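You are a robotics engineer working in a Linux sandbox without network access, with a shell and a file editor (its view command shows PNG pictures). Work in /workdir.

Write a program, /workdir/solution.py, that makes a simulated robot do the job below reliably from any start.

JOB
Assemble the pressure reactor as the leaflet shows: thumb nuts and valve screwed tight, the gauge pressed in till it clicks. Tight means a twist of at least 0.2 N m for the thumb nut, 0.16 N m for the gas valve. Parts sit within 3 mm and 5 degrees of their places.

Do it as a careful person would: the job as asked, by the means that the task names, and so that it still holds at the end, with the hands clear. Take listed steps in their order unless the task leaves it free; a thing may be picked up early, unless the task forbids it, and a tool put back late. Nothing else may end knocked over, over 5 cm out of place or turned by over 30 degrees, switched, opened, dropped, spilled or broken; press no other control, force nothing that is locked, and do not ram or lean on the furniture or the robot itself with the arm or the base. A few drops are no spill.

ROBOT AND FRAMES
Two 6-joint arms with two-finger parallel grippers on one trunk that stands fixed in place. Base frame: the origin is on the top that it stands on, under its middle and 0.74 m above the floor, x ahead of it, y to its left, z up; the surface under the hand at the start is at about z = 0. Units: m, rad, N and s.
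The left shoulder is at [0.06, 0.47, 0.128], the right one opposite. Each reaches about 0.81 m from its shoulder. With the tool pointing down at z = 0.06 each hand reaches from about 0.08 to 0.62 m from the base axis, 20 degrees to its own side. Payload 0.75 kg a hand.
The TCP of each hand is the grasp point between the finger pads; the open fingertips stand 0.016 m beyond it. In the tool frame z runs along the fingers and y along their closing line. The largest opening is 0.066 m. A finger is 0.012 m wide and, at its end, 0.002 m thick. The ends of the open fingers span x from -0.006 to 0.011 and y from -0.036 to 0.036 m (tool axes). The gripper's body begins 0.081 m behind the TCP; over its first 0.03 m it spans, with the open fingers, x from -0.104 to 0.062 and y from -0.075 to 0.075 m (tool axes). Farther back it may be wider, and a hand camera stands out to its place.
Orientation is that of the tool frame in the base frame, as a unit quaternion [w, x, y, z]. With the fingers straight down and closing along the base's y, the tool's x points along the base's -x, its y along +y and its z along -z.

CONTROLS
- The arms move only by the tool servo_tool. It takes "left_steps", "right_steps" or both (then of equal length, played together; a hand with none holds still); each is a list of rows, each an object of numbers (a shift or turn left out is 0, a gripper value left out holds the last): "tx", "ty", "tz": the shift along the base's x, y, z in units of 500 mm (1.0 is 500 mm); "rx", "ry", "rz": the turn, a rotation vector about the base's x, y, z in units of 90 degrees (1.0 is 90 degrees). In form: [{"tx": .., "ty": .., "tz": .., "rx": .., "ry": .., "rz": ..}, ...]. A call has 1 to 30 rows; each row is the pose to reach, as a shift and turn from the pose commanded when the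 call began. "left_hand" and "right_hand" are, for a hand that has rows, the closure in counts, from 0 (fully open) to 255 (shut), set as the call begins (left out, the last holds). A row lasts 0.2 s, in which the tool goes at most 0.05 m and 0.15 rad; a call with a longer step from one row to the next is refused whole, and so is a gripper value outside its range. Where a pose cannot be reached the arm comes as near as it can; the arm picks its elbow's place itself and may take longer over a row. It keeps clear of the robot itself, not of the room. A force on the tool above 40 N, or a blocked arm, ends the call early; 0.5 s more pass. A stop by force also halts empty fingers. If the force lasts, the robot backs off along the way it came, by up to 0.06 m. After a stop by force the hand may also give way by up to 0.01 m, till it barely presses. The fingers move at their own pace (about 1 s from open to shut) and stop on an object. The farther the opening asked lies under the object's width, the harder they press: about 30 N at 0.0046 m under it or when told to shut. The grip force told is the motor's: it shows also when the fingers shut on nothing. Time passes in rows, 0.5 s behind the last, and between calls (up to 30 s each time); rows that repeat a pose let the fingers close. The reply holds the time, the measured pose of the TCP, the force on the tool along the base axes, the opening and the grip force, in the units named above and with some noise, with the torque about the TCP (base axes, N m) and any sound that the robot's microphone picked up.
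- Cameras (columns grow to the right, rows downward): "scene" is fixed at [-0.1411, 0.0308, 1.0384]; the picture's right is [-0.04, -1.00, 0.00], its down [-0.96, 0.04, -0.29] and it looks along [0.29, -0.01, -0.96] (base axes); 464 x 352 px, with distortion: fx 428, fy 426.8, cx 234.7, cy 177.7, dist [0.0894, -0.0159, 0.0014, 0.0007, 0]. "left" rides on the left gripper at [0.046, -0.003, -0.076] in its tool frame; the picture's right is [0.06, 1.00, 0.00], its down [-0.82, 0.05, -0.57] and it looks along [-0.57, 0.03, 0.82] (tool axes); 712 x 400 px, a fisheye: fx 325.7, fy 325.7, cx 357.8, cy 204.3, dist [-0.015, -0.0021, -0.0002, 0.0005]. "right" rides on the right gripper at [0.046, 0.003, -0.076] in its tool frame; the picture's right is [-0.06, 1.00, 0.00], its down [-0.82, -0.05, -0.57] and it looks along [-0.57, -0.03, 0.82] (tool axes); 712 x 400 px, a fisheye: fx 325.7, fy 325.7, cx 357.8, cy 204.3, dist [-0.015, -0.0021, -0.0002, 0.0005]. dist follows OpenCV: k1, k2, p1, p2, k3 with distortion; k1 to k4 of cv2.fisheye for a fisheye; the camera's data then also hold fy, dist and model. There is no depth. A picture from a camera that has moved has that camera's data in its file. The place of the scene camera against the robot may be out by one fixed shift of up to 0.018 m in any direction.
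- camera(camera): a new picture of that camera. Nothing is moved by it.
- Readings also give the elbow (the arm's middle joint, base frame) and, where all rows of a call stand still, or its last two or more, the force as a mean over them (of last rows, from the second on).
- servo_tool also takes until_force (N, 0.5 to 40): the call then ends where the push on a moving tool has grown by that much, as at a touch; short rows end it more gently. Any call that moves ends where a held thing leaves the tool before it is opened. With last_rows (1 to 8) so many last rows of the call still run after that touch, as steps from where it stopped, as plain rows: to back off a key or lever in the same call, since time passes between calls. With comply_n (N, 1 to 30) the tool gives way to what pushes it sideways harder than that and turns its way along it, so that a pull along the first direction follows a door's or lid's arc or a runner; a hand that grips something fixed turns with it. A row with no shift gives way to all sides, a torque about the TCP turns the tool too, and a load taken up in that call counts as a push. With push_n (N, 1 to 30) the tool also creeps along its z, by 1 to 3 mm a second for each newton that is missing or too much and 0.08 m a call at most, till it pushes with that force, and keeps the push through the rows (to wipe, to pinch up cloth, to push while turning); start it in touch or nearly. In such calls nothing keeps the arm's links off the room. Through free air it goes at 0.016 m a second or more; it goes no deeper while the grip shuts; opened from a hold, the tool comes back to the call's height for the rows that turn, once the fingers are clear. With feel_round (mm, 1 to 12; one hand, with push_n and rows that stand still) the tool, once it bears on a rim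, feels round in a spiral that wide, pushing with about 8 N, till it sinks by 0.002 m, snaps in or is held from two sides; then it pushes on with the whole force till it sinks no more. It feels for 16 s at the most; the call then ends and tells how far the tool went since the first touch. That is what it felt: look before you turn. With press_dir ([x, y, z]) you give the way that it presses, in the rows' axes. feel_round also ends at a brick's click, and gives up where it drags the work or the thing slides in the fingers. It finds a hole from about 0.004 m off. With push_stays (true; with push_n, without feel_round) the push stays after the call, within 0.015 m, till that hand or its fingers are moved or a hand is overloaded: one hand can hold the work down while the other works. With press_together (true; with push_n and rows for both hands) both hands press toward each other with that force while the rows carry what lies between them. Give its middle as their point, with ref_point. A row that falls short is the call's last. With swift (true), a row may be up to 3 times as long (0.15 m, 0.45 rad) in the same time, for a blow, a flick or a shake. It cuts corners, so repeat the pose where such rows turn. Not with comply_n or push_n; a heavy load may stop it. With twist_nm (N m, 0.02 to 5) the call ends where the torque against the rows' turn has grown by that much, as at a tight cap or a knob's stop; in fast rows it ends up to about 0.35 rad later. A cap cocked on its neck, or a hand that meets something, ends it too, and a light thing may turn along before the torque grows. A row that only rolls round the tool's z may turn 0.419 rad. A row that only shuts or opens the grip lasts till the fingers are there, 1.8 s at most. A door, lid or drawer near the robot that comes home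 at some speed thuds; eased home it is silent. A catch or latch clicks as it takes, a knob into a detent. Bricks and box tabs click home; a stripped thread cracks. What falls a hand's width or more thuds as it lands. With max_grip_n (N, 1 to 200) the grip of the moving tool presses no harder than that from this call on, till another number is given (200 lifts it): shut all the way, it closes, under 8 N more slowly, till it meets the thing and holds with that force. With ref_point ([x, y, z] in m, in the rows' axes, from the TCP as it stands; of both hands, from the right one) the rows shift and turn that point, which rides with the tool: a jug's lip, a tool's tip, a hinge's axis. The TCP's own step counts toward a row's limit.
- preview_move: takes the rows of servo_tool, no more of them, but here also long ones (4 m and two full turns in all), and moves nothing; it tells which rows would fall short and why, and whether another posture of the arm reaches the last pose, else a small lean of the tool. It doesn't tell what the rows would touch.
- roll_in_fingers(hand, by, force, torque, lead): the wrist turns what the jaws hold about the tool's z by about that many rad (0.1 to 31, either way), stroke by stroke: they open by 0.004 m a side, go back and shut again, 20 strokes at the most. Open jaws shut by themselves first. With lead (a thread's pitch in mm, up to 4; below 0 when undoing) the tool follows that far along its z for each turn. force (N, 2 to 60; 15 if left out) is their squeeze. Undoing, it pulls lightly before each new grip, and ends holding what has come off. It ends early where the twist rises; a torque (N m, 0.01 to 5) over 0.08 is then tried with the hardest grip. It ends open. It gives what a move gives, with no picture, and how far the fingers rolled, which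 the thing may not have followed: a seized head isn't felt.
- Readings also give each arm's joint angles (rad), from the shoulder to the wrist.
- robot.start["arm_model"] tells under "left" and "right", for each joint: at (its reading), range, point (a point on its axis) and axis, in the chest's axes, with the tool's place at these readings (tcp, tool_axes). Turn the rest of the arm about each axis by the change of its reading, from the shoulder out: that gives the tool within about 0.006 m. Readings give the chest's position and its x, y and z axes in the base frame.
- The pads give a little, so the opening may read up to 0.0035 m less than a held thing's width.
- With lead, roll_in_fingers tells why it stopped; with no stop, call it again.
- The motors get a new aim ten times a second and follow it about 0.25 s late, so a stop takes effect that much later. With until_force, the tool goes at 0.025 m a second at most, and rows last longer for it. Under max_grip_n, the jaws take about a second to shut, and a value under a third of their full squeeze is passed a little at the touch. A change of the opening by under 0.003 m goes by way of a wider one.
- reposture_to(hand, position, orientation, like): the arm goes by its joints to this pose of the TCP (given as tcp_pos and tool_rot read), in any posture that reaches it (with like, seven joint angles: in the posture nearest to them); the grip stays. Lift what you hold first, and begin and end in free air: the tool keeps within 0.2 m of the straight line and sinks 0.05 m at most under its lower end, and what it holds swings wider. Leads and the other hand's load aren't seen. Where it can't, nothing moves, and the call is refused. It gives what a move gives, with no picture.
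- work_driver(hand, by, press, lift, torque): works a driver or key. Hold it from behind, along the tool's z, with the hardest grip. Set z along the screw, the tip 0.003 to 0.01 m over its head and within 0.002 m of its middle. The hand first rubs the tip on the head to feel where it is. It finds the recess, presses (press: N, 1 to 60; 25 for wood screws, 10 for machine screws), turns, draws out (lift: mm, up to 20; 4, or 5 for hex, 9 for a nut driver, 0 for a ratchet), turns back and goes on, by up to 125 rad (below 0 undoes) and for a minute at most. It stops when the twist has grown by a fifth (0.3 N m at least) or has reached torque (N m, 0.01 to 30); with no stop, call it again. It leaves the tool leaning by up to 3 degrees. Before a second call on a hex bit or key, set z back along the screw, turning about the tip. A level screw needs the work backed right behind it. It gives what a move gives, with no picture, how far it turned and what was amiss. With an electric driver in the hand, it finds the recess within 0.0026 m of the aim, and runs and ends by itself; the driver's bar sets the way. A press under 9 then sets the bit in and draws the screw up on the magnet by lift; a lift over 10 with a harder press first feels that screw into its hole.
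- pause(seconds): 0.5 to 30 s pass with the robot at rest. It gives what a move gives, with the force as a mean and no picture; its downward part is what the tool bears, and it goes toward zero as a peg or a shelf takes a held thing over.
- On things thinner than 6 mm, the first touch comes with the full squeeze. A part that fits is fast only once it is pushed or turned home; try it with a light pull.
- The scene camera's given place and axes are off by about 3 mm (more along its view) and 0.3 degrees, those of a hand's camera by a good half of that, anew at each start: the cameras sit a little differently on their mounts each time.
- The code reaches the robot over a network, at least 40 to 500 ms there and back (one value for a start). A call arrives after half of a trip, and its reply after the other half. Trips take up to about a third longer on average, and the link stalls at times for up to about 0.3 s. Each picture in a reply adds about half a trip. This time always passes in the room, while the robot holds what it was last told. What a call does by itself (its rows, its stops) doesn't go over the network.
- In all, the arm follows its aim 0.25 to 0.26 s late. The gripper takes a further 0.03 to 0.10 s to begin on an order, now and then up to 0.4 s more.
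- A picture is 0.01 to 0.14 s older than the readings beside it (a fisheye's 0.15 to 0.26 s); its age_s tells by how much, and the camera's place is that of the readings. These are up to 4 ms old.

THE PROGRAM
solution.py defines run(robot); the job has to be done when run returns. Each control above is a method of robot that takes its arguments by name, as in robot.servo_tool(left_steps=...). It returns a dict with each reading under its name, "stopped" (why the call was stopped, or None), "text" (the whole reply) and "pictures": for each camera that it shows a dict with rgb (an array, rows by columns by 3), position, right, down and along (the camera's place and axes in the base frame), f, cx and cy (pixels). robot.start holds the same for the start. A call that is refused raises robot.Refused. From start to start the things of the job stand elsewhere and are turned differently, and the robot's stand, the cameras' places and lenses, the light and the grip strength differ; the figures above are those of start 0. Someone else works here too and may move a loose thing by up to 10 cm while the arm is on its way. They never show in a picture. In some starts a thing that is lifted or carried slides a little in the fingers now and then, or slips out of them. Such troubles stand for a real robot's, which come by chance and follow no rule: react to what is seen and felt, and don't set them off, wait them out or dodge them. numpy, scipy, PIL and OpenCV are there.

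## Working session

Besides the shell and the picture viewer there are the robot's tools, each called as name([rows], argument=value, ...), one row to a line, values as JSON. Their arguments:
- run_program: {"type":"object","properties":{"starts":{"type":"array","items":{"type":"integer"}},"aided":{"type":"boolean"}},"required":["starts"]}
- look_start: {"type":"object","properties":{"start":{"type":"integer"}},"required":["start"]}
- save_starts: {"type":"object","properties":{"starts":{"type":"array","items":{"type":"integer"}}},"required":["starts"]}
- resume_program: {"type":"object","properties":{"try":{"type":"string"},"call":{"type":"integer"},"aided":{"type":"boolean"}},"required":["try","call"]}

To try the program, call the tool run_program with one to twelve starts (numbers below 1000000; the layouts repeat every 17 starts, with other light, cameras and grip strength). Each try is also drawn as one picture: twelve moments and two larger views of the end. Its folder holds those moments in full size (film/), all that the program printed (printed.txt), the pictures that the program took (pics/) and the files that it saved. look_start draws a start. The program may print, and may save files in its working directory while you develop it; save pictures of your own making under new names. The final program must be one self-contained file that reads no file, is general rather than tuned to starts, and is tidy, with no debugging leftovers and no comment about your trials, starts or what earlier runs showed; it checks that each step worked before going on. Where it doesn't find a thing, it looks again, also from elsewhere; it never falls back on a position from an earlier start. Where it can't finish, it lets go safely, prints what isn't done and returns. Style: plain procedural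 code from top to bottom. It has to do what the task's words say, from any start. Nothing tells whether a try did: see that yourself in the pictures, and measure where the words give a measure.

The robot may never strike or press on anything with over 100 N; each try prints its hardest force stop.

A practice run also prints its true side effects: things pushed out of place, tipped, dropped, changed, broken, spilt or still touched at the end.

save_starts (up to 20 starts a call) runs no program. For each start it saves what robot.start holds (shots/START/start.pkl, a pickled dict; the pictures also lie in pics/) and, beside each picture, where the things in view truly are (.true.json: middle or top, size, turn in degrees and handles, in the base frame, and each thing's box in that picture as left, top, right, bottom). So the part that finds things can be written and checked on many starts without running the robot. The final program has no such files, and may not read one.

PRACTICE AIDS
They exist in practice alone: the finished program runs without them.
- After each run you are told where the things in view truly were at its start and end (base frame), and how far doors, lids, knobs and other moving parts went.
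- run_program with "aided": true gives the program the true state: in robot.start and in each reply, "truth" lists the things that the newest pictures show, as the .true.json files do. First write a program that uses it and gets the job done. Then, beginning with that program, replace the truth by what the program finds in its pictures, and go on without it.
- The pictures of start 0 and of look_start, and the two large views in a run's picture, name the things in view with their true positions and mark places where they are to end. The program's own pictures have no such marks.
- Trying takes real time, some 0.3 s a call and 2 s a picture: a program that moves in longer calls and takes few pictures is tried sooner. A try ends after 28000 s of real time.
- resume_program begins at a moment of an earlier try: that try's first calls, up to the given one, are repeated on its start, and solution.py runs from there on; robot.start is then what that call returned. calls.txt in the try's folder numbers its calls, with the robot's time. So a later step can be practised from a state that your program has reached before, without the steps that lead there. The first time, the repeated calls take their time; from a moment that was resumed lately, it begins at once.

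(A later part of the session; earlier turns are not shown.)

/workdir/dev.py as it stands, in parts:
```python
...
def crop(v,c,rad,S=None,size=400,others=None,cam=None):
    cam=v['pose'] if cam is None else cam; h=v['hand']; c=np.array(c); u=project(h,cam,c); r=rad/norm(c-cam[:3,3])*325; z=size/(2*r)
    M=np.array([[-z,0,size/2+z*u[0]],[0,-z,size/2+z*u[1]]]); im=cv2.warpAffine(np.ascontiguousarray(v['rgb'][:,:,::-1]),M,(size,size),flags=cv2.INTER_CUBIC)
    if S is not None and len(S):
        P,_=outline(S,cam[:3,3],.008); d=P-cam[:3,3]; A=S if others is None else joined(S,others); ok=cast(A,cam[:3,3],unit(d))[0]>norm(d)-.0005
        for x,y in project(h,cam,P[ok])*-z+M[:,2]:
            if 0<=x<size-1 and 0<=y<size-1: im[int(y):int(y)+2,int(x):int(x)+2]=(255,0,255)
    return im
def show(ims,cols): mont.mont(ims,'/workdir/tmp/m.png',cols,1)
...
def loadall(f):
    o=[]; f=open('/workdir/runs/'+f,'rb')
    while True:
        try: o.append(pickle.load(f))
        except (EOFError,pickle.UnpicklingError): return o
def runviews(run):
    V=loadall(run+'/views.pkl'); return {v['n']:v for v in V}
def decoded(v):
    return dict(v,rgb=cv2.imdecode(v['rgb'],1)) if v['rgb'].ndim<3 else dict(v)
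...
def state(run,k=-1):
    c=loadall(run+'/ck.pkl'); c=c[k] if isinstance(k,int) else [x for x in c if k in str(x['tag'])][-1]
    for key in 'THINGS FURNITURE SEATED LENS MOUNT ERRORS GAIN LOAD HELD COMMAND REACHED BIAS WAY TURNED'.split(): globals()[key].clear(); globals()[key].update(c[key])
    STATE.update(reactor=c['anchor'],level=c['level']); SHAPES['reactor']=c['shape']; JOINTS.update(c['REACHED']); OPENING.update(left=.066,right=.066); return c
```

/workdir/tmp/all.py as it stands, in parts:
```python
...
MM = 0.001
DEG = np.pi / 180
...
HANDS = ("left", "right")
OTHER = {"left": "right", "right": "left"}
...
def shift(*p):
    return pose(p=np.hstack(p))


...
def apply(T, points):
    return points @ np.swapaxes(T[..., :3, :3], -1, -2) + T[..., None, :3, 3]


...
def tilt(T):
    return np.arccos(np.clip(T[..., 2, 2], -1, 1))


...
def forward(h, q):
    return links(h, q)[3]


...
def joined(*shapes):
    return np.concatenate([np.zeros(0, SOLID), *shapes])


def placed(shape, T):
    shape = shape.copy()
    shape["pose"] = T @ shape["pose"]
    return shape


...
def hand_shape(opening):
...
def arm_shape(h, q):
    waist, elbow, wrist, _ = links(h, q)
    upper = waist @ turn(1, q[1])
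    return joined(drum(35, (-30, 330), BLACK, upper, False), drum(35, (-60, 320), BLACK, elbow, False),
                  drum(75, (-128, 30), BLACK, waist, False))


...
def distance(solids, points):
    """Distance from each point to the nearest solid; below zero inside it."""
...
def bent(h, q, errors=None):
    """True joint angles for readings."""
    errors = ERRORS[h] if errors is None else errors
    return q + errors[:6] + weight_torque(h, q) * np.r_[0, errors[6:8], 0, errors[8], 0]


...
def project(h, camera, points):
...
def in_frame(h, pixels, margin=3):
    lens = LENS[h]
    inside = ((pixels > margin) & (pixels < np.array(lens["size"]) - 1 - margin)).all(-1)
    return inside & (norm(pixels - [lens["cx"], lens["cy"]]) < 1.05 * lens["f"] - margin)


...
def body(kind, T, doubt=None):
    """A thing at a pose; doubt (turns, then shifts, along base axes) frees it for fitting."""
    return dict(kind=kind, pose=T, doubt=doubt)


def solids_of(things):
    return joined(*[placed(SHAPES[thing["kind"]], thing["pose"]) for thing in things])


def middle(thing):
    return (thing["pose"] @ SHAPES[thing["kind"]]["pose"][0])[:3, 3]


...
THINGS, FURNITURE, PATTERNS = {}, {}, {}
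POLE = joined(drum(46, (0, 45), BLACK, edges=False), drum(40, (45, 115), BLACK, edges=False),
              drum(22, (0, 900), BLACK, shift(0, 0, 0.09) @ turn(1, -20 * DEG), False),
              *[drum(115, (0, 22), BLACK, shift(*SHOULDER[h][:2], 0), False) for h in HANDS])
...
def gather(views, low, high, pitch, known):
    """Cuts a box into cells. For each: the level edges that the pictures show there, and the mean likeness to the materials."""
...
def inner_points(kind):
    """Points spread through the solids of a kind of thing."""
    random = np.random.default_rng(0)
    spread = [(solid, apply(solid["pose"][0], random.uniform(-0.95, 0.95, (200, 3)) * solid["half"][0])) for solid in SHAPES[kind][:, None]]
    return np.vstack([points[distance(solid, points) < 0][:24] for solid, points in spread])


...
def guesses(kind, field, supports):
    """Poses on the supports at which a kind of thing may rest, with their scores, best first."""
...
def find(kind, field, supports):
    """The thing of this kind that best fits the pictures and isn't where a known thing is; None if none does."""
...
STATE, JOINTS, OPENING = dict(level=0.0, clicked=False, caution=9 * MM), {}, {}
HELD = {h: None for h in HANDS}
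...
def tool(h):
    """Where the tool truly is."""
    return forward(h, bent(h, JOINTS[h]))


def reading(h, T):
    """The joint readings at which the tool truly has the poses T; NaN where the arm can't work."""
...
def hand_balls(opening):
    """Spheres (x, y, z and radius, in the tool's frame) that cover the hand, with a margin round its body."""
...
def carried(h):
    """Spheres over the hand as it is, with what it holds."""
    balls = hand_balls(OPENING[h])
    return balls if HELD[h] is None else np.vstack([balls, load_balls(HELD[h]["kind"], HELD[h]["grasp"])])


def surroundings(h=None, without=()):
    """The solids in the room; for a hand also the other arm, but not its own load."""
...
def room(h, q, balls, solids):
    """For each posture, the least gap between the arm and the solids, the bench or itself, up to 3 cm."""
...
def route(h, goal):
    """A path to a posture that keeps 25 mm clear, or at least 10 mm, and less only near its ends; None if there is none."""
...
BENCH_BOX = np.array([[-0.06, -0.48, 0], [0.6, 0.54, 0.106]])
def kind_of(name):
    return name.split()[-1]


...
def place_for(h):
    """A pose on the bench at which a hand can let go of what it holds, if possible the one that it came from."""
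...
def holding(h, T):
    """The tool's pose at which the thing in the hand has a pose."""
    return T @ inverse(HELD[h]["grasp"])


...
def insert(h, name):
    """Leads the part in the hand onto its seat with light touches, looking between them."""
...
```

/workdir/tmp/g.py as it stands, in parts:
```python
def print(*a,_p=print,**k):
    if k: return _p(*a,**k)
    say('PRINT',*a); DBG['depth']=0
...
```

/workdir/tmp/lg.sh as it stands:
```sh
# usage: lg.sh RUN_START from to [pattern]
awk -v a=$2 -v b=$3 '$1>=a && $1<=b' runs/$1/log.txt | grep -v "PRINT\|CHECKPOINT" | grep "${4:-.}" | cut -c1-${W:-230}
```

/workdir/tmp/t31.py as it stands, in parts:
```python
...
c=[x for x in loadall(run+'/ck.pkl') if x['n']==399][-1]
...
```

```bash
cd /workdir && cat tmp/t31.py; cat > tmp/t34.py <<'E'
import sys; sys.path.insert(0,'/workdir')
from dev import *
run,n=sys.argv[1],int(sys.argv[2])
C=loadall(run+'/ck.pkl'); k=max(i for i,c in enumerate(C) if c['n']<n); c=state(run,k)
M=loadall(run+'/mov.pkl')
for m in M:
    if m['n']<n: JOINTS[m['h']]=m['q']
m=[m for m in M if m['n']==n][0]; h=m['h']
print(h,'q0',m['q0'].round(2),'stop',m['q'].round(2),m['force'],m['torque'],m['opt'],'bias',m['bias']/DEG)
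op=float(sys.argv[3]) if len(sys.argv)>3 else .066
balls=hand_balls(op)
if HELD[h]: HELD[h].pop('grasp',None); HELD[h]=None
for i,q in enumerate([m['q0'],*m['aims'][:int(sys.argv[4]) if len(sys.argv)>4 else 12],m['q']]):
    g={k:room(h,q[None],balls,solids_of([t]))[0] for k,t in THINGS.items()}; g['pole']=room(h,q[None],balls,POLE)[0]
    g['other']=room(h,q[None],balls,joined(placed(hand_shape(.066),tool(OTHER[h])),arm_shape(OTHER[h],JOINTS[OTHER[h]])))[0]
    g['none']=room(h,q[None],balls,joined())[0]
    print(i,(forward(h,bent(h,q))[:3,3]*1e3).round(),(forward(h,bent(h,q))[:3,2]).round(2),q.round(2),{k:round(v*1e3) for k,v in g.items() if v<g['none']-1e-4 or k=='none'})
E
python3 tmp/t34.py 041_start159 170 .026;  python3 tmp/t34.py 041_start158 66 .066 30; grep -h "passed its limit" runs/041*/log.txt runs/038*/log.txt | cut -c1-150
```

```text
import sys; sys.path.insert(0,'/workdir')
import dev
from dev import *
run='038_start141'; c=state(run,'fourth nut'); print(c['n'])
c=[x for x in loadall(run+'/ck.pkl') if x['n']==399][-1]
F=loadall(run+'/fits.pkl'); f=[x for x in F if x['call']<411][-1]; M=[m for m in loadall(run+'/mov.pkl') if m['n']<=411]
for m in M: JOINTS[m['h']]=m['q']
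h='right'; t=THINGS['valve']; t['pose']=f['t1'][0]['pose']; T0=forward(h,bent(h,M[-2]['q'])); t.update(grasp=inverse(T0)@t['pose'],width=.017,name='valve'); HELD[h]=t; OPENING[h]=.017; t['pose']=tool(h)@t['grasp']
def tr(h,goal):
    start=JOINTS[h]; print(start/DEG,goal/DEG); balls,solids=carried(h),surroundings(h); at=room(h,np.array([start,goal]),balls,solids); print(at*1e3); ends=forward(h,np.array([start,goal]))[:,:3,3]; print(ends*1e3)
    for n,stops in enumerate(routes(h,start,goal)):
        path=between(h,stops); away=norm(forward(h,path)[:,None,:3,3]-ends); r=room(h,path,balls,solids); need=np.minimum((at+.15*away).min(1)-2*MM,.025); k=np.argmin(r-need)
        if n<40: print(n,len(path),k,(r[k]*1e3).round(1),(need[k]*1e3).round(1),(away[k]*1e3).round(),end=' | ')
    print(route(h,goal) is not None); raise SystemExit
dev.travel=tr; bring(h,'valve')
right q0 [ 1.51  0.87  0.96 -0.76  1.47  2.17] stop [ 1.41  0.59  1.16 -0.6   1.48  1.82] [-0.7, -4.1, -1.8] [0.13, 0.04, 0.03] {} bias [ 0.11 -0.13  0.19 -0.35 -0.11  0.  ]
0 [227.  59.  57.] [ 0.67 -0.14 -0.73] [ 1.51  0.87  0.96 -0.76  1.47  2.17] {'reactor': 29, 'head': 26, 'none': 30}
1 [226.  64.  86.] [ 0.68 -0.09 -0.73] [ 1.52  0.82  0.95 -0.76  1.47  2.17] {'none': 30}
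2 [226.  64.  86.] [ 0.68 -0.09 -0.73] [ 1.52  0.82  0.95 -0.76  1.47  2.17] {'none': 30}
3 [239.  39. 109.] [ 0.63 -0.13 -0.76] [ 1.47  0.72  1.03 -0.71  1.49  2.05] {'reactor': 21, 'none': 30}
4 [247.  17. 132.] [ 0.59 -0.15 -0.79] [ 1.44  0.63  1.1  -0.66  1.5   1.92] {'reactor': 11, 'none': 30}
5 [254.  -8. 154.] [ 0.55 -0.16 -0.82] [ 1.4   0.54  1.16 -0.61  1.52  1.8 ] {'reactor': 1, 'none': 30}
6 [258. -33. 174.] [ 0.5  -0.17 -0.85] [ 1.37  0.45  1.23 -0.56  1.54  1.68] {'reactor': 17, 'none': 30}
7 [260. -60. 192.] [ 0.45 -0.18 -0.87] [ 1.33  0.36  1.29 -0.51  1.56  1.56] {'none': 30}
8 [260. -87. 209.] [ 0.4  -0.18 -0.9 ] [ 1.29  0.27  1.35 -0.46  1.58  1.44] {'none': 30}
9 [ 258. -114.  224.] [ 0.35 -0.17 -0.92] [ 1.26  0.18  1.42 -0.41  1.59  1.32] {'none': 30}
10 [ 253. -142.  236.] [ 0.31 -0.16 -0.94] [ 1.22  0.09  1.48 -0.36  1.61  1.2 ] {'none': 30}
11 [ 246. -169.  247.] [ 0.26 -0.15 -0.95] [ 1.18 -0.    1.55 -0.31  1.63  1.08] {'none': 30}
12 [ 238. -196.  256.] [ 0.21 -0.13 -0.97] [ 1.15 -0.09  1.61 -0.26  1.65  0.96] {'none': 30}
13 [248.   3. 126.] [ 0.54 -0.16 -0.83] [ 1.41  0.59  1.16 -0.6   1.48  1.82] {'reactor': -3, 'none': 30}
left q0 [1.11 0.66 0.83 0.05 1.69 1.13] stop [1.12 0.51 1.04 0.05 1.55 1.17] [-1.8, 4.6, -2.2] [-0.1, -0.02, 0.0] {} bias [-0.1   0.26 -0.05 -0.02 -0.16  0.04]
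0 [286.  -9. 151.] [-0.01  0.01 -1.  ] [1.11 0.66 0.83 0.05 1.69 1.13] {'reactor': 17, 'gasket': 4, 'none': 30}
1 [287. -10. 159.] [ 0.   -0.01 -1.  ] [1.1  0.65 0.82 0.05 1.69 1.13] {'reactor': 18, 'gasket': 3, 'none': 30}
2 [287. -10. 159.] [ 0.   -0.01 -1.  ] [1.1  0.65 0.82 0.05 1.69 1.13] {'reactor': 18, 'gasket': 3, 'none': 30}
3 [268.   9. 189.] [ 0.02 -0.06 -1.  ] [1.12 0.48 1.   0.05 1.61 1.15] {'gasket': 27, 'none': 30}
4 [250.  30. 200.] [ 0.03 -0.08 -1.  ] [1.14 0.35 1.18 0.05 1.54 1.17] {'none': 30}
5 [232.  56. 206.] [ 0.04 -0.11 -0.99] [1.15 0.22 1.36 0.05 1.47 1.18] {'none': 30}
6 [214.  84. 208.] [ 0.05 -0.13 -0.99] [1.17 0.09 1.54 0.05 1.4  1.2 ] {'none': 30}
7 [216.  79. 170.] [ 0.02 -0.05 -1.  ] [1.17 0.18 1.54 0.05 1.4  1.2 ] {'none': 30}
8 [216.  77. 145.] [-0.01  0.01 -1.  ] [1.17 0.23 1.54 0.05 1.4  1.2 ] {'none': 30}
9 [216.  77. 145.] [-0.01  0.01 -1.  ] [1.17 0.23 1.54 0.05 1.4  1.2 ] {'none': 30}
10 [273.   4. 168.] [ 0.03 -0.06 -1.  ] [1.12 0.51 1.04 0.05 1.55 1.17] {'reactor': 18, 'gasket': 7, 'none': 30}
66 t187 c82 TEXT servo_tool ['stopped in row 5 (left hand): the force on the tool passed its limit at 40 N (the readings are from after the stop); the
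170 t515 c180 TEXT servo_tool ['stopped in row 7 (right hand): the force on the tool passed its limit at 52 N (the readings are from after the stop); 
```

```bash
cd /workdir && python3 -c "import numpy; print(numpy.__version__)"; grep -n "SETBACK" runs/041_start147/log.txt | head -5; grep -n "SETBACK" runs/041_start158/log.txt | head; W=200 sh tmp/lg.sh 041_start158 55 75; N=$(grep "no free way" runs/041_start147/log.txt | head -1 | cut -d' ' -f1); W=200 sh tmp/lg.sh 041_start147 $((N-25)) $((N+3)) | head -50
```

```text
2.3.5
182:220 t555 c123 SETBACK in send a part slipped out of the fingers
260:303 t776 c146 SETBACK in travel the left arm has no free way
263:305 t780 c147 SETBACK in travel the left arm has no free way
266:306 t783 c148 SETBACK in travel the left arm has no free way
268:307 t786 c149 SETBACK in travel the left arm has no free way
125:145 t395 c108 SETBACK in travel the left arm has no free way
131:148 t403 c111 SETBACK in travel the left arm has no free way
137:151 t410 c114 SETBACK in travel the left arm has no free way
270:299 t814 c176 SETBACK in glide the left arm is at the end of its reach
55 t155 c78   grip left 56.0 58.0 24.8 True
56 t157 c78   glide left [ 0.1  0.9 -2.2]  [-0.9, 0.2, -3.5] 56.0 
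57 t162 c79   travel left [282.3 -10.4 179.4] [-2.7 -0.   6. ]
58 t163 c79   settle left 1 [-0.4  0.5 -1.7] [0.3 0.2 0.1] seat [ -0.4   0.5 146.3] tilt 0.4 [0.5, -1.3, 1.4]
59 t168 c79   travel right [212.2 -33.6 174.6] [-0.4 -1.   1. ]
62 t180 c81   travel right [ 361.3 -136.9  231.4] [ 1.3 -1.4  0.6]
64 t180 c82   fit#2 [22, 23, 24] reactor m0.65 n878 d[-0.1  0.3 -0.2] r[ 0.1  0.1 -0.3] e[0.3 0.2 0.1]
64 t180 c82   fit#3 [22, 23, 24] gasket m0.80 n301 d[ 0.7 -0.3 -0.8] r[-0.7  3.3  0. ] e[0.1 0.1 0.1]
64 t180 c82   fit#4 [22, 23, 24] reactor m0.63 n883 d[ 0.  -0.1 -0.6] r[-0.   0.   0.1] e[0.3 0.2 0.1] gasket m0.75 n299 d[ 0.2  0.  -0.7] r[-0. -0.  0.] e[0.1 0.1 0.1]
64 t180 c82 MEASURE gasket seat [  1.1   1.1 140.3] tilt 3.6
64 t180 c82 SHOWN gasket seat [  1.1   1.1 140.3] tilt 3.6 TRUE [([0.286, -0.009, 0.143], 3)]
64 t180 c82 STEP show_it ('gasket',) True
65 t187 c82   travel right [ 171.1 -308.7  268.2] [ 1.1  1.3 -1.9]
66 t187 c82 TEXT servo_tool ['stopped in row 5 (left hand): the force on the tool passed its limit at 40 N (the readings are from after the stop); the commanded pose is now the measured one']
68 t193 c83   travel left [217.1  81.  145.3] [ 0.3  2.4 -0.5]
68 t193 c83 SABOTAGE gasket [217.3  80.8 132.7]
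69 t193 c83 TEXT servo_tool ['heard: thud']
74 t201 c83   glide left [-0.4  1.3 -1.7]  [-0.6, 0.7, -2.7] 12.2 
74 t201 c83 STEP lose_it ('gasket',) True
74 t201 c83 SEARCH gasket
283 t714 c139   glide left [ 0.8 -0.6 -2.4]  [-0.6, -0.1, -2.5] 12.2 
283 t714 c139 STEP lose_it ('liner',) True
283 t714 c140 PLAN gasket left w 58.0 open 66.0 slant 0 at [202.5 296.2  29.2] relay None
283 t714 c140 PICK gasket
285 t725 c141   travel left [179.2 278.4  87.9] [-0.4 -0.6 -2.5]
286 t725 c141   fit#35 [70] gasket m0.86 n141 d[ 0.9  1.1 -1.5] r[-2.1  2.1  0. ] e[0.2 0.2 0.3]
288 t733 c141   travel left [204.3 297.7  82.3] [ 0.1  0.6 -0.4]
289 t733 c141   fit#36 [70, 71] gasket m0.81 n282 d[-0.8 -0.8  1.2] r[-0.5  0.8  0. ] e[0.  0.  0.1]
289 t733 c141   settle left 0 [ 0.1  0.9 -1.6] [ 0.7 -0.5 -0. ]  [1.8, -2.7, -0.7]
291 t737 c141   settle left 2 [-0.4  0.3 -0.2] [-0.2  0.1 -0.3]  [-0.3, 0.2, 2.0]
292 t739 c141   grip left 56.2 58.0 28.7 True
293 t741 c141   glide left [-1.7  1.3 -1.6]  [-0.8, 0.8, -2.3] 56.2 
294 t745 c141   travel left [231.   39.7 177.8] [-3.   0.1  7.8]
295 t747 c141   settle left 1 [-0.4 -0.8 -1.1] [-0.1  0.1 -0.2] seat [ -0.4  -0.8 146.9] tilt 0.1 [0.1, -1.2, 2.0]
297 t752 c142   travel right [ 193.4 -117.2  193.4] [-1.4  0.3 -1.1]
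300 t768 c143   travel right [136.  -21.7 180.5] [-0.9 -2.  -0.2]
302 t768 c144   fit#37 [72, 73, 74] reactor m0.64 n866 d[-0.6 -0.2 -0.9] r[-0.1  0.5 -0.6] e[0.3 0.4 0.2]
302 t768 c144   fit#38 [72, 73, 74] gasket m0.82 n261 d[-0.6 -0.   0.3] r[ 0.9 -0.7 -0. ] e[0.1 0.1 0.1]
302 t768 c144   fit#39 [72, 73, 74] reactor m0.61 n856 d[-0.2  0.1 -0.8] r[ 0.1  0.2 -0.2] e[0.2 0.3 0.1] gasket m0.80 n261 d[ 0.1 -0.4 -0.8] r[-0. -0. -0.] e[0.1 0.1 0.1]
302 t768 c144 MEASURE gasket seat [ -1.2  -0.2 140.5] tilt 1.6
302 t768 c144 SHOWN gasket seat [ -1.2  -0.2 140.5] tilt 1.6 TRUE [([0.234, 0.04, 0.143], 2)]
302 t768 c144 STEP show_it ('gasket',) True
303 t776 c144   travel right [ 171.  -308.4  268.8] [ 1.   1.6 -1.2]
303 t776 c146 SETBACK in travel the left arm has no free way
305 t780 c146   glide left [-0.7  0.5 -1.4] seat [ -1.6   0.4 140.6] tilt 1.6 [-0.3, 1.1, -2.2] 56.2 
305 t780 c147 SETBACK in travel the left arm has no free way
306 t783 c147 PUT_DOWN left
306 t783 c148 SETBACK in travel the left arm has no free way
```

```bash
cd /workdir && W=200 sh tmp/lg.sh 041_start147 303 400 | head -30; W=200 sh tmp/lg.sh 041_start158 135 160;  W=200 sh tmp/lg.sh 041_start158 285 305; cat > tmp/t35.py <<'E'
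import sys; sys.path.insert(0,'/workdir')
import dev
from dev import *
run='041_start147'
C=loadall(run+'/ck.pkl'); k=[i for i,c in enumerate(C) if c['n']==302][0]; c=state(run,k)
for m in loadall(run+'/mov.pkl'):
    if m['n']<=305: JOINTS[m['h']]=m['q']
h='left'; OPENING[h]=.056; print(HELD[h] is THINGS['gasket'])
print({n:(middle(t)*1e3).round() for n,t in THINGS.items()}, FURNITURE.keys())
for _ in range(3):
    goal=place_for(h); q=reading(h,holding(h,shift(.04*Z)@goal)); print(goal[:3,3],q)
    print(room(h,np.array([JOINTS[h],q]),carried(h),surroundings(h)), route(h,q) is not None)
E
python3 tmp/t35.py
```

```text
303 t776 c144   travel right [ 171.  -308.4  268.8] [ 1.   1.6 -1.2]
303 t776 c146 SETBACK in travel the left arm has no free way
305 t780 c146   glide left [-0.7  0.5 -1.4] seat [ -1.6   0.4 140.6] tilt 1.6 [-0.3, 1.1, -2.2] 56.2 
305 t780 c147 SETBACK in travel the left arm has no free way
306 t783 c147 PUT_DOWN left
306 t783 c148 SETBACK in travel the left arm has no free way
307 t786 c149 SETBACK in travel the left arm has no free way
308 t789 c149 PUT_DOWN left
308 t789 c151 SETBACK in travel the left arm has no free way
309 t792 c152 SETBACK in travel the left arm has no free way
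310 t796 c153 PUT_DOWN left
310 t796 c154 SETBACK in travel the left arm has no free way
311 t800 c156 SETBACK in travel the left arm has no free way
312 t803 c156 PUT_DOWN left
312 t803 c157 SETBACK in travel the left arm has no free way
313 t806 c159 SETBACK in travel the left arm has no free way
313 t806 c159 STEP lose_it ('gasket',) False
314 t810 c159 PUT_DOWN left
314 t810 c160 SETBACK in travel the left arm has no free way
316 t815 c160 PUT_DOWN left
316 t815 c162 SETBACK in travel the left arm has no free way
317 t818 c162 PUT_DOWN left
317 t818 c163 SETBACK in travel the left arm has no free way
319 t823 c163 PUT_DOWN left
319 t823 c165 SETBACK in travel the left arm has no free way
320 t827 c165 PUT_DOWN left
320 t827 c167 SETBACK in travel the left arm has no free way
322 t832 c167 PUT_DOWN left
322 t832 c168 SETBACK in travel the left arm has no free way
323 t835 c168 PUT_DOWN left
136 t374 c102   glide left [ 0.2  0.5 -1. ]  [-4.7, 3.7, -3.6] 11.9 
136 t374 c102 STEP lose_it ('liner',) True
136 t374 c102 SEARCH liner
138 t378 c102   travel left [449.8 219.3 179.8] [0.5 0.2 0.7]
140 t384 c102   travel left [341.8 164.3 141.2] [-1.3  0.9 -1.1]
142 t388 c102   travel left [415.6  85.6 142.2] [-0.7 -0.8 -0.1]
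143 t388 c105 find liner (array([467.9, 275.5,  21.6]), 91, 0.75) TRUE [([0.465, 0.279, 0.022], 90)]
143 t388 c106 PLAN liner left w 44.0 open 60.0 slant 48 at [467.9 275.5  21.6] relay None
143 t388 c106 PICK liner
144 t395 c106   travel left [454.5 228.9  94.8] [0.6 0.  2.8]
145 t395 c106   fit#22 [42] liner m0.86 n145 d[ 0.5  1.7 -3.3] r[ 1.3 -0.3  0.1] e[0.1 0.1 0.2]
145 t395 c108 SETBACK in travel the left arm has no free way
146 t400 c109 PLAN liner left w 44.0 open 60.0 slant 48 at [468.4 277.2  18.3] relay None
146 t400 c109 PICK liner
147 t403 c109   travel left [441.8 217.6  80.4] [ 0.6 -0.6 -0. ]
148 t403 c109   fit#23 [43] liner m0.86 n145 d[ 0.2 -0.2  1.9] r[-1.7  0.4 -0.2] e[0.1 0.2 0.2]
148 t403 c111 SETBACK in travel the left arm has no free way
149 t407 c112 PLAN liner left w 44.0 open 60.0 slant 48 at [468.6 277.   20.2] relay None
149 t407 c112 PICK liner
150 t410 c112   travel left [440.3 217.7  82.7] [-1.1 -0.3 -0.6]
151 t410 c112   fit#24 [44] liner m0.83 n145 d[0.4 0.3 0.1] r[ 0. -0. -0.] e[0.1 0.2 0.2]
151 t410 c114 SETBACK in travel the left arm has no free way
152 t414 c123 PLAN liner left w 44.0 open 60.0 slant 48 at [468.9 277.3  20.3] relay (array([ 80. , 200. ,  -0.1]), 0)
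152 t414 c123 PICK liner
153 t425 c123   travel left [441.7 218.2  84.7] [ 0.1 -0.1  1.3]
154 t425 c123   fit#25 [45] liner m0.82 n145 d[-0.3 -0.2 -0.2] r[-0.1  0.   0.1] e[0.1 0.2 0.2]
155 t431 c125   travel left [466.5 309.5  52.7] [ 0.1  2.  -2.6]
156 t431 c125   fit#26 [45, 46] liner m0.70 n349 d[-0.2 -1.   0.4] r[ 0.3 -0.1  0. ] e[0.  0.  0.1]
158 t434 c125   settle left 2 [-0.3  0.  -1.2] [-0.7  0.6 -0.1]  [-0.1, 0.2, -1.8]
159 t436 c125   settle left 1 [-0.9 -0.3 -0.1] [ 0.1  0.3 -0.2]  [-3.4, 0.8, 2.2]
160 t438 c125   grip left 43.2 44.0 24.7 True
286 t765 c158   travel right [ 271.1 -351.3  219. ] [ 1.1 -1.3 -1. ]
288 t769 c158   travel right [ 357.6 -259.3  241.9] [-2.4  0.7  1.9]
290 t773 c159   travel right [339.7 -86.4 230.9] [-0.4  3.6  0.9]
291 t773 c174 find lid (array([138.1,  87. ,  25.4]), 33, 0.55) TRUE [([0.138, 0.08, 0.021], 66)]
291 t773 c175 PLAN lid left w 44.0 open 60.0 slant 12 at [138.1  87.   25.4] relay None
291 t773 c175 PICK lid
293 t798 c176   travel right [ 171.  -309.3  267.8] [ 1.   0.7 -2.2]
295 t805 c176   travel left [119.1  54.9  85.2] [0.6 0.3 1.5]
296 t805 c176   fit#51 [88] lid m0.52 n116 d[ 3.   2.1 -7.4] r[-10.   -9.    6.9] e[0.3 0.5 0.6]
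297 t812 c176   travel left [140.  122.7  63.9] [ 0.4  0.5 -1.1]
298 t812 c176   fit#52 [88, 89] lid m0.44 n190 d[-2.1 -3.   3.5] r[-0.2 -0.7  0.7] e[0.1 0.1 0.1]
299 t814 c176   settle left 1 [-0.8  1.  -2.4] [ 0.2  0.2 -0.1]  [0.6, 0.4, -1.7]
299 t814 c176 SETBACK in glide the left arm is at the end of its reach
300 t816 c177 PLAN lid left w 44.0 open 60.0 slant 36 at [139.   86.2  21.4] relay None
300 t816 c177 PICK lid
302 t823 c177   travel left [189.3 108.4  69.6] [1.4 0.5 1. ]
303 t823 c178   fit#53 [90] lid m0.65 n109 d[-5.5 -5.3 -0.8] r[-20.3   2.3  -6.6] e[0.5 0.3 0.3]
304 t829 c178   travel left [118.  108.8  69.8] [-2.2  0.7  0.4]
305 t829 c178   fit#54 [90, 91] lid m0.62 n217 d[4.1 2.5 2.9] r[-3.  -1.3  2.3] e[0.1 0.1 0.1]
True
{'reactor': array([233.,  41.,   2.]), 'leaflet': array([451., -45., 133.]), 'first board': array([266., 284.,   6.]), 'second board': array([ 192., -170.,    4.]), 'head': array([310., 275.,  25.]), 'gasket': array([234.,  40., 141.]), 'stand': array([203., 297.,  19.]), 'first nut': array([ 167., -272.,   23.]), 'second nut': array([314., -49.,  13.]), 'fourth nut': array([  73., -113.,   24.]), 'valve': array([ 241., -217.,   42.]), 'gauge': array([ 76., -42.,  50.]), 'third nut': array([ 129., -139.,  147.]), 'lid': array([221.,  88., 167.]), 'liner': array([134., 135., 115.])} dict_keys(['wall', 'equipment'])
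[0.2  0.3  0.03] [ 0.85 -0.29  2.41  0.03  1.03 -1.27]
[0.01 0.03] False
[0.2  0.3  0.03] [ 0.85 -0.29  2.41  0.03  1.03 -1.27]
[0.01 0.03] False
[0.2  0.3  0.03] [ 0.85 -0.29  2.41  0.03  1.03 -1.27]
[0.01 0.03] False
```

```bash
cd /workdir && for s in 150 153 148 151 156; do echo == $s; W=190 sh tmp/lg.sh 041_start$s 47 999 "find \|SEARCH\|SABOT\|PLAN gauge" | grep -i "gauge" | head -24; done
```

```text
== 150
63 t161 c79 SEARCH gauge
70 t177 c85 find gauge (array([  81.5, -142.2,   11.7]), 90, 0.76) TRUE [([0.096, -0.144, 0.011], 90)]
70 t177 c86 PLAN gauge right w 49.6 open 65.6 slant 58 at [  81.5 -142.2   11.7] relay None
89 t228 c89 SABOTAGE gauge [ 166.5 -107.1  137.9]
95 t237 c89 SEARCH gauge
103 t258 c97 find gauge (array([74. ,  1. , 17.6]), 88, 0.55) TRUE [([0.059, 0.015, 0.011], 90)]
103 t258 c102 PLAN gauge right w 49.6 open 58.6 slant 66 at [74.   1.  17.6] relay (array([ 123.3, -115. ,    9.8]), 90)
106 t278 c103 SEARCH gauge
115 t302 c112 find gauge None TRUE [([0.059, 0.015, 0.011], 90)]
122 t327 c125 find gauge None TRUE [([0.059, 0.015, 0.011], 90)]
166 t435 c140 find gauge None TRUE [([0.059, 0.015, 0.011], 90)]
167 t449 c140 SEARCH gauge
213 t549 c152 find gauge None TRUE [([0.059, 0.015, 0.011], 90)]
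214 t560 c152 SEARCH gauge
260 t659 c165 find gauge None TRUE [([0.059, 0.015, 0.011], 90)]
261 t673 c165 SEARCH gauge
307 t772 c178 find gauge None TRUE [([0.059, 0.015, 0.011], 90)]
308 t784 c178 SEARCH gauge
354 t882 c189 find gauge None TRUE [([0.059, 0.015, 0.011], 90)]
355 t893 c189 SEARCH gauge
401 t992 c202 find gauge None TRUE [([0.059, 0.015, 0.011], 90)]
402 t1004 c202 SEARCH gauge
448 t1102 c213 find gauge None TRUE [([0.059, 0.015, 0.011], 90)]
449 t1113 c213 SEARCH gauge
== 153
66 t170 c84 SABOTAGE gauge [ 223.1 -141.8  140. ]
72 t178 c84 SEARCH gauge
79 t192 c92 find gauge None TRUE [([0.292, -0.469, 0.019], 64)]
88 t224 c103 find gauge None TRUE [([0.292, -0.469, 0.019], 64)]
88 t224 c114 find gauge None TRUE [([0.292, -0.469, 0.019], 64)]
131 t332 c137 find gauge None TRUE [([0.292, -0.469, 0.019], 64)]
132 t354 c137 SEARCH gauge
178 t449 c160 find gauge None TRUE [([0.292, -0.469, 0.019], 64)]
179 t471 c160 SEARCH gauge
225 t566 c176 find gauge None TRUE [([0.292, -0.469, 0.019], 64)]
226 t581 c176 SEARCH gauge
272 t676 c192 find gauge None TRUE [([0.292, -0.469, 0.019], 64)]
273 t690 c192 SEARCH gauge
319 t786 c209 find gauge None TRUE [([0.292, -0.469, 0.019], 64)]
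320 t802 c209 SEARCH gauge
366 t897 c225 find gauge None TRUE [([0.292, -0.469, 0.019], 64)]
367 t912 c225 SEARCH gauge
413 t1007 c242 find gauge None TRUE [([0.292, -0.469, 0.019], 64)]
414 t1023 c242 SEARCH gauge
460 t1117 c260 find gauge None TRUE [([0.292, -0.469, 0.019], 64)]
461 t1135 c260 SEARCH gauge
507 t1229 c278 find gauge None TRUE [([0.292, -0.469, 0.019], 64)]
508 t1246 c278 SEARCH gauge
554 t1342 c299 find gauge None TRUE [([0.292, -0.469, 0.019], 64)]
== 148
66 t181 c87 SEARCH gauge
73 t197 c93 find gauge (array([400.1, 220.2,  13.2]), 88, 0.8) TRUE [([0.409, 0.216, 0.011], 90)]
73 t197 c94 PLAN gauge left w 49.6 open 65.6 slant 58 at [400.1 220.2  13.2] relay None
93 t254 c97 SABOTAGE gauge [261.3  46.5 154. ]
99 t263 c97 SEARCH gauge
106 t280 c107 find gauge None TRUE [([0.427, 0.313, 0.011], 90)]
117 t329 c121 find gauge None TRUE [([0.427, 0.313, 0.011], 90)]
117 t329 c134 find gauge None TRUE [([0.427, 0.313, 0.011], 90)]
161 t458 c150 find gauge (array([416.7, 308.8,  13.6]), 89, 0.87) TRUE [([0.427, 0.313, 0.011], 90)]
161 t458 c156 PLAN gauge left w 49.6 open 58.6 slant 68 at [416.7 308.8  13.6] relay (array([294.7, 180. ,   4.1]), 65)
180 t526 c158 SEARCH gauge
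188 t551 c161 find gauge (array([342.7, 177. ,  26.3]), 65, 0.73) TRUE [([0.33, 0.178, 0.019], 64)]
188 t551 c162 PLAN gauge left w 21.6 open 37.6 slant 48 at [342.7 177.   26.3] relay None
209 t607 c164 SABOTAGE gauge [292.1 173.   51.4]
== 151
66 t157 c86 SEARCH gauge
72 t173 c91 find gauge (array([ 55.3, 143.5,  12.2]), 89, 0.7) TRUE [([0.069, 0.135, 0.011], 90)]
72 t173 c92 PLAN gauge left w 49.6 open 65.6 slant 44 at [ 55.3 143.5  12.2] relay None
93 t232 c96 SABOTAGE gauge [223.8  58.7  96.1]
99 t240 c96 SEARCH gauge
107 t258 c105 find gauge None TRUE [([0.227, -0.133, 0.023], 83)]
115 t284 c114 find gauge None TRUE [([0.227, -0.133, 0.023], 83)]
115 t284 c126 find gauge None TRUE [([0.227, -0.133, 0.023], 83)]
159 t390 c143 find gauge (array([ 221.8, -120.8,   23.6]), 84, 0.78) TRUE [([0.227, -0.133, 0.023], 83)]
159 t390 c144 PLAN gauge right w 21.6 open 37.6 slant 72 at [ 221.8 -120.8   23.6] relay None
179 t446 c147 SABOTAGE gauge [ 246.4 -141.8   70. ]
== 156
206 t494 c136 PLAN gauge right w 49.6 open 65.6 slant 16 at [ 379.7 -250.1   50.1] relay None
213 t511 c137 SEARCH gauge
220 t533 c140 find gauge (array([ 425. , -310.3,   11.1]), 90, 0.66) TRUE [([0.429, -0.294, 0.011], 90)]
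220 t533 c143 PLAN gauge right w 49.6 open 65.6 slant 90 at [ 425.  -310.3   11.1] relay (array([ 225. , -163.3,   10.4]), 90)
238 t577 c144 SEARCH gauge
246 t594 c148 find gauge (array([ 202.9, -121.5,   11. ]), 90, 0.7) TRUE [([0.213, -0.131, 0.011], 90)]
246 t594 c148 PLAN gauge right w 49.6 open 58.6 slant 64 at [ 202.9 -121.5   11. ] relay None
258 t616 c149 SEARCH gauge
265 t632 c155 find gauge (array([ 227.6, -120.7,   11.1]), 91, 0.65) TRUE [([0.236, -0.131, 0.011], 90)]
265 t632 c156 PLAN gauge right w 49.6 open 65.6 slant 58 at [ 227.6 -120.7   11.1] relay None
289 t695 c160 SABOTAGE gauge [ 248.7 -154.3  137.3]
295 t703 c160 SEARCH gauge
303 t722 c167 find gauge None TRUE [([0.168, 0.097, 0.011], 90)]
311 t750 c176 find gauge None TRUE [([0.168, 0.097, 0.011], 90)]
311 t750 c186 find gauge None TRUE [([0.168, 0.097, 0.011], 90)]
355 t859 c197 find gauge (array([155.4,  87.3,  10.4]), 88, 0.75) TRUE [([0.168, 0.097, 0.011], 90)]
355 t859 c199 PLAN gauge left w 15.2 open 24.2 slant 120 at [155.4  87.3  10.4] relay (array([276.7, 295. ,  10.1]), 90)
374 t916 c202 SEARCH gauge
382 t933 c207 find gauge (array([319.9, 319. ,  10.8]), 91, 0.77) TRUE [([0.31, 0.314, 0.011], 90)]
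382 t933 c207 PLAN gauge left w 49.6 open 65.6 slant 55 at [319.9 319.   10.8] relay None
400 t989 c211 SABOTAGE gauge [309.6 168.  108.1]
```

```bash
cd /workdir && cat > tmp/t36.py <<'E'
import sys; sys.path.insert(0,'/workdir')
from dev import *
run,a,b=sys.argv[1],int(sys.argv[2]),int(sys.argv[3]); p=np.array(eval(sys.argv[4]))
c=state(run,0); V=[decoded(v) for v in runviews(run).values() if a<=v['call']<=b]
ims=[crop(v,p,.07,None,330) for v in V if in_frame(v['hand'],project(v['hand'],v['pose'],p))]
print(len(V),len(ims)); show(ims[:12],4)
E
python3 tmp/t36.py 041_start150 95 122 "[.065,.01,.011]"
```

```text
10 9
```

View /workdir/tmp/m.png

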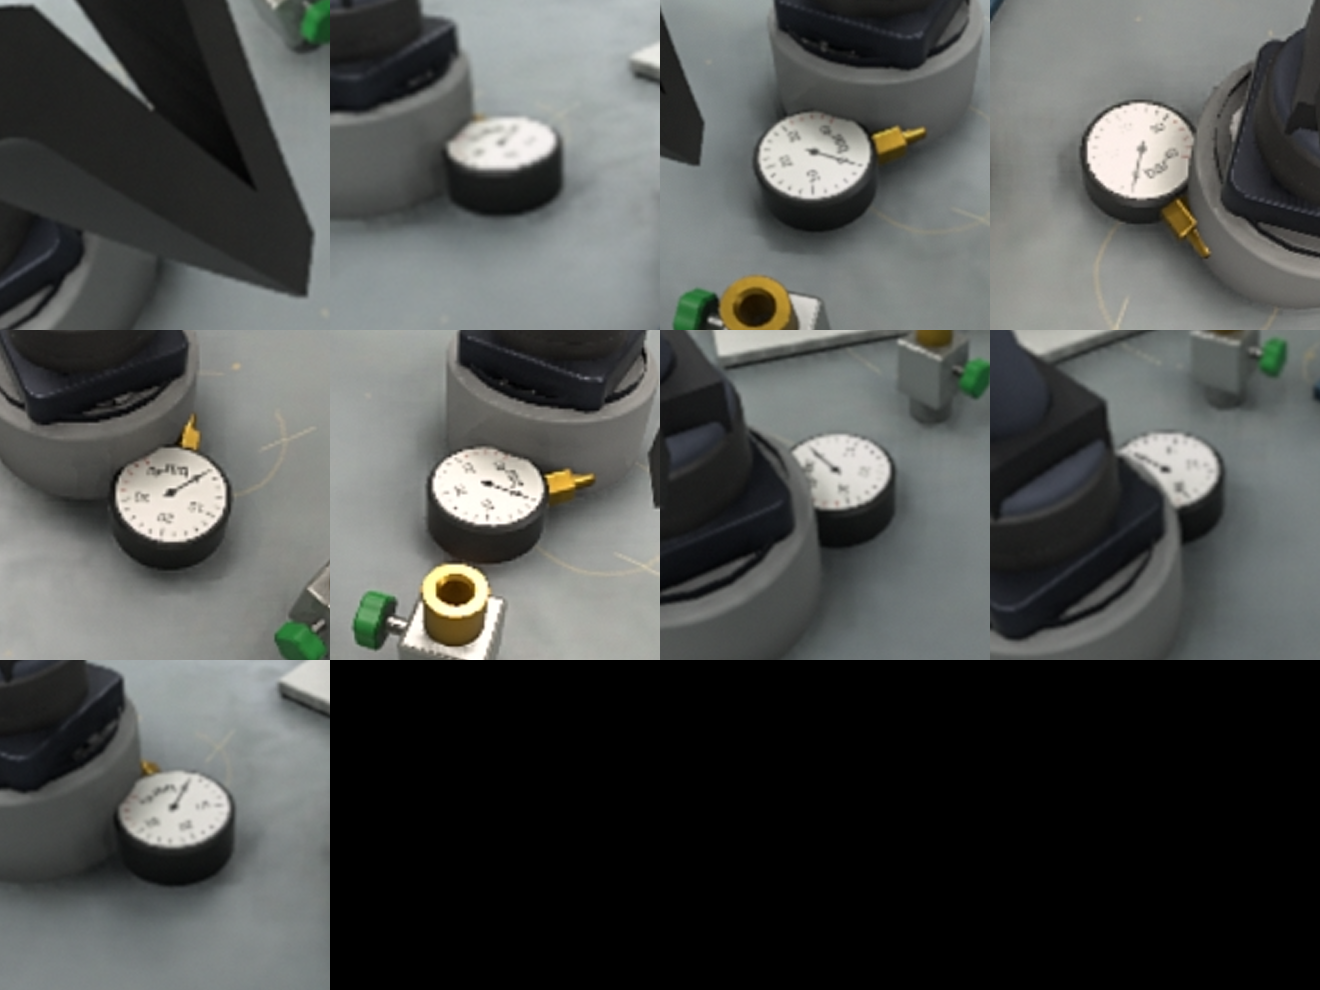

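```bash
cd /workdir && cat > tmp/t37.py <<'E'
import sys; sys.path.insert(0,'/workdir')
import dev
from dev import *
run,a,b=sys.argv[1],int(sys.argv[2]),int(sys.argv[3]); p=np.array(eval(sys.argv[4])); name=sys.argv[5]; kind=kind_of(name)
C=loadall(run+'/ck.pkl'); k=max(i for i,c in enumerate(C) if c['n']<=a); c=state(run,k)
for h in HANDS: HELD[h]=None
THINGS.pop(name,None)
V=[decoded(v) for v in runviews(run).values() if a<=v['call']<=b]
box=(np.r_[p[:2]-.16,0],np.r_[p[:2]+.16,.106]) if len(V)<12 else BENCH_BOX
field=gather(V,*box,4*MM,joined(POLE,solids_of(THINGS.values())))
for i,(s,T) in zip(range(12),guesses(kind,field,(0,.012))): print(round(float(s),2),(middle(body(kind,T))*1e3).round(),round(tilt(T)/DEG),(T[:3,3]*1e3).round())
f0=dev.fit
def f(things,*a):
    m0=middle(things[0]); f0(things,*a); t=things[0]; print('fit',(m0*1e3).round(),'->',(middle(t)*1e3).round(),(t['pose'][:3,3]*1e3).round(),round(float(t['match']),2),round(float(t['score']),2),(distance(joined(POLE,solids_of(THINGS.values())),apply(t['pose'],inner_points(kind)))<-2*MM).mean())
dev.fit=f
t=find(kind,field,(0,.012)); print(t and middle(t))
E
python3 tmp/t37.py 041_start150 106 122 "[.074,.0,.011]" gauge;  python3 tmp/t36.py 041_start153 88 131 "[.292,-.469,.019]"
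```

```text
0.32 [ 190. -120.   62.] 0 [ 190. -120.   12.]
0.32 [ 126. -160.   25.] 125 [ 130. -119.   54.]
0.31 [ 118. -160.   44.] 55 [ 138. -195.   15.]
0.31 [ 130. -156.   39.] 125 [  89. -156.   68.]
0.3 [ 122. -160.   44.] 55 [ 142. -195.   15.]
0.3 [ 122. -160.   23.] 125 [ 126. -119.   52.]
0.3 [ 122. -156.   44.] 55 [ 126. -197.   15.]
0.3 [ 122. -156.   44.] 55 [ 126. -197.   15.]
0.3 [ 122. -160.   32.] 55 [ 109. -199.    3.]
0.29 [ 130. -156.   37.] 125 [  89. -156.   66.]
0.29 [ 122. -160.   23.] 125 [ 142. -125.   52.]
0.29 [ 118. -160.   32.] 55 [ 105. -199.    3.]
fit [ 190. -120.   62.] -> [ 190. -121.   61.] [ 190. -121.   11.] 0.06 0.32 0.0
fit [ 126. -160.   25.] -> [ 122. -160.   23.] [ 133. -122.   54.] 0.07 0.32 0.03125
fit [ 118. -160.   44.] -> [ 118. -161.   42.] [ 141. -196.   15.] 0.05 0.31 0.0
fit [ 130. -156.   39.] -> [ 129. -154.   42.] [  86. -159.   68.] 0.11 0.31 0.03125
fit [ 122. -160.   32.] -> [ 125. -163.   25.] [ 113. -204.   -2.] 0.09 0.3 0.020833333333333332
fit [182.  80.  27.] -> [183.  80.  24.] [232.  72.  26.] 0.17 0.29 0.0
fit [ 118. -160.   30.] -> [ 117. -161.   29.] [ 141. -120.   44.] 0.08 0.29 0.020833333333333332
fit [ 126. -156.   44.] -> [ 126. -156.   48.] [ 113. -195.   19.] 0.08 0.28 0.0
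fit [ 122. -160.   33.] -> [ 121. -163.   32.] [ 159. -189.   13.] 0.07 0.28 0.010416666666666666
fit [186.  80.  44.] -> [186.  80.  45.] [221. 101.  16.] 0.11 0.28 0.0
fit [ 122. -156.   33.] -> [ 121. -153.   35.] [ 165. -166.   14.] 0.09 0.27 0.07291666666666667
fit [154.  28.  50.] -> [156.  27.  47.] [155.  28.  -3.] 0.1 0.27 0.03125
fit [178.  80.  27.] -> [179.  80.  25.] [133.  99.  23.] 0.14 0.27 0.0
fit [ 130. -160.   37.] -> [ 130. -162.   36.] [  90. -158.   64.] 0.08 0.27 0.010416666666666666
fit [ 126. -160.   33.] -> [ 128. -161.   36.] [  86. -177.   13.] 0.07 0.27 0.0
fit [ 122. -160.   35.] -> [ 123. -163.   33.] [ 129. -115.   47.] 0.08 0.27 0.010416666666666666
fit [ 126. -160.   35.] -> [ 127. -162.   35.] [ 133. -119.   59.] 0.07 0.27 0.010416666666666666
fit [ 122. -160.   32.] -> [ 122. -162.   31.] [ 141. -198.    2.] 0.08 0.27 0.010416666666666666
fit [ 182. -128.   44.] -> [ 186. -124.   47.] [ 217. -152.   19.] 0.17 0.27 0.0
fit [194.  80.  32.] -> [196.  80.  30.] [166. 112.   5.] 0.16 0.27 0.020833333333333332
None
21 12
```

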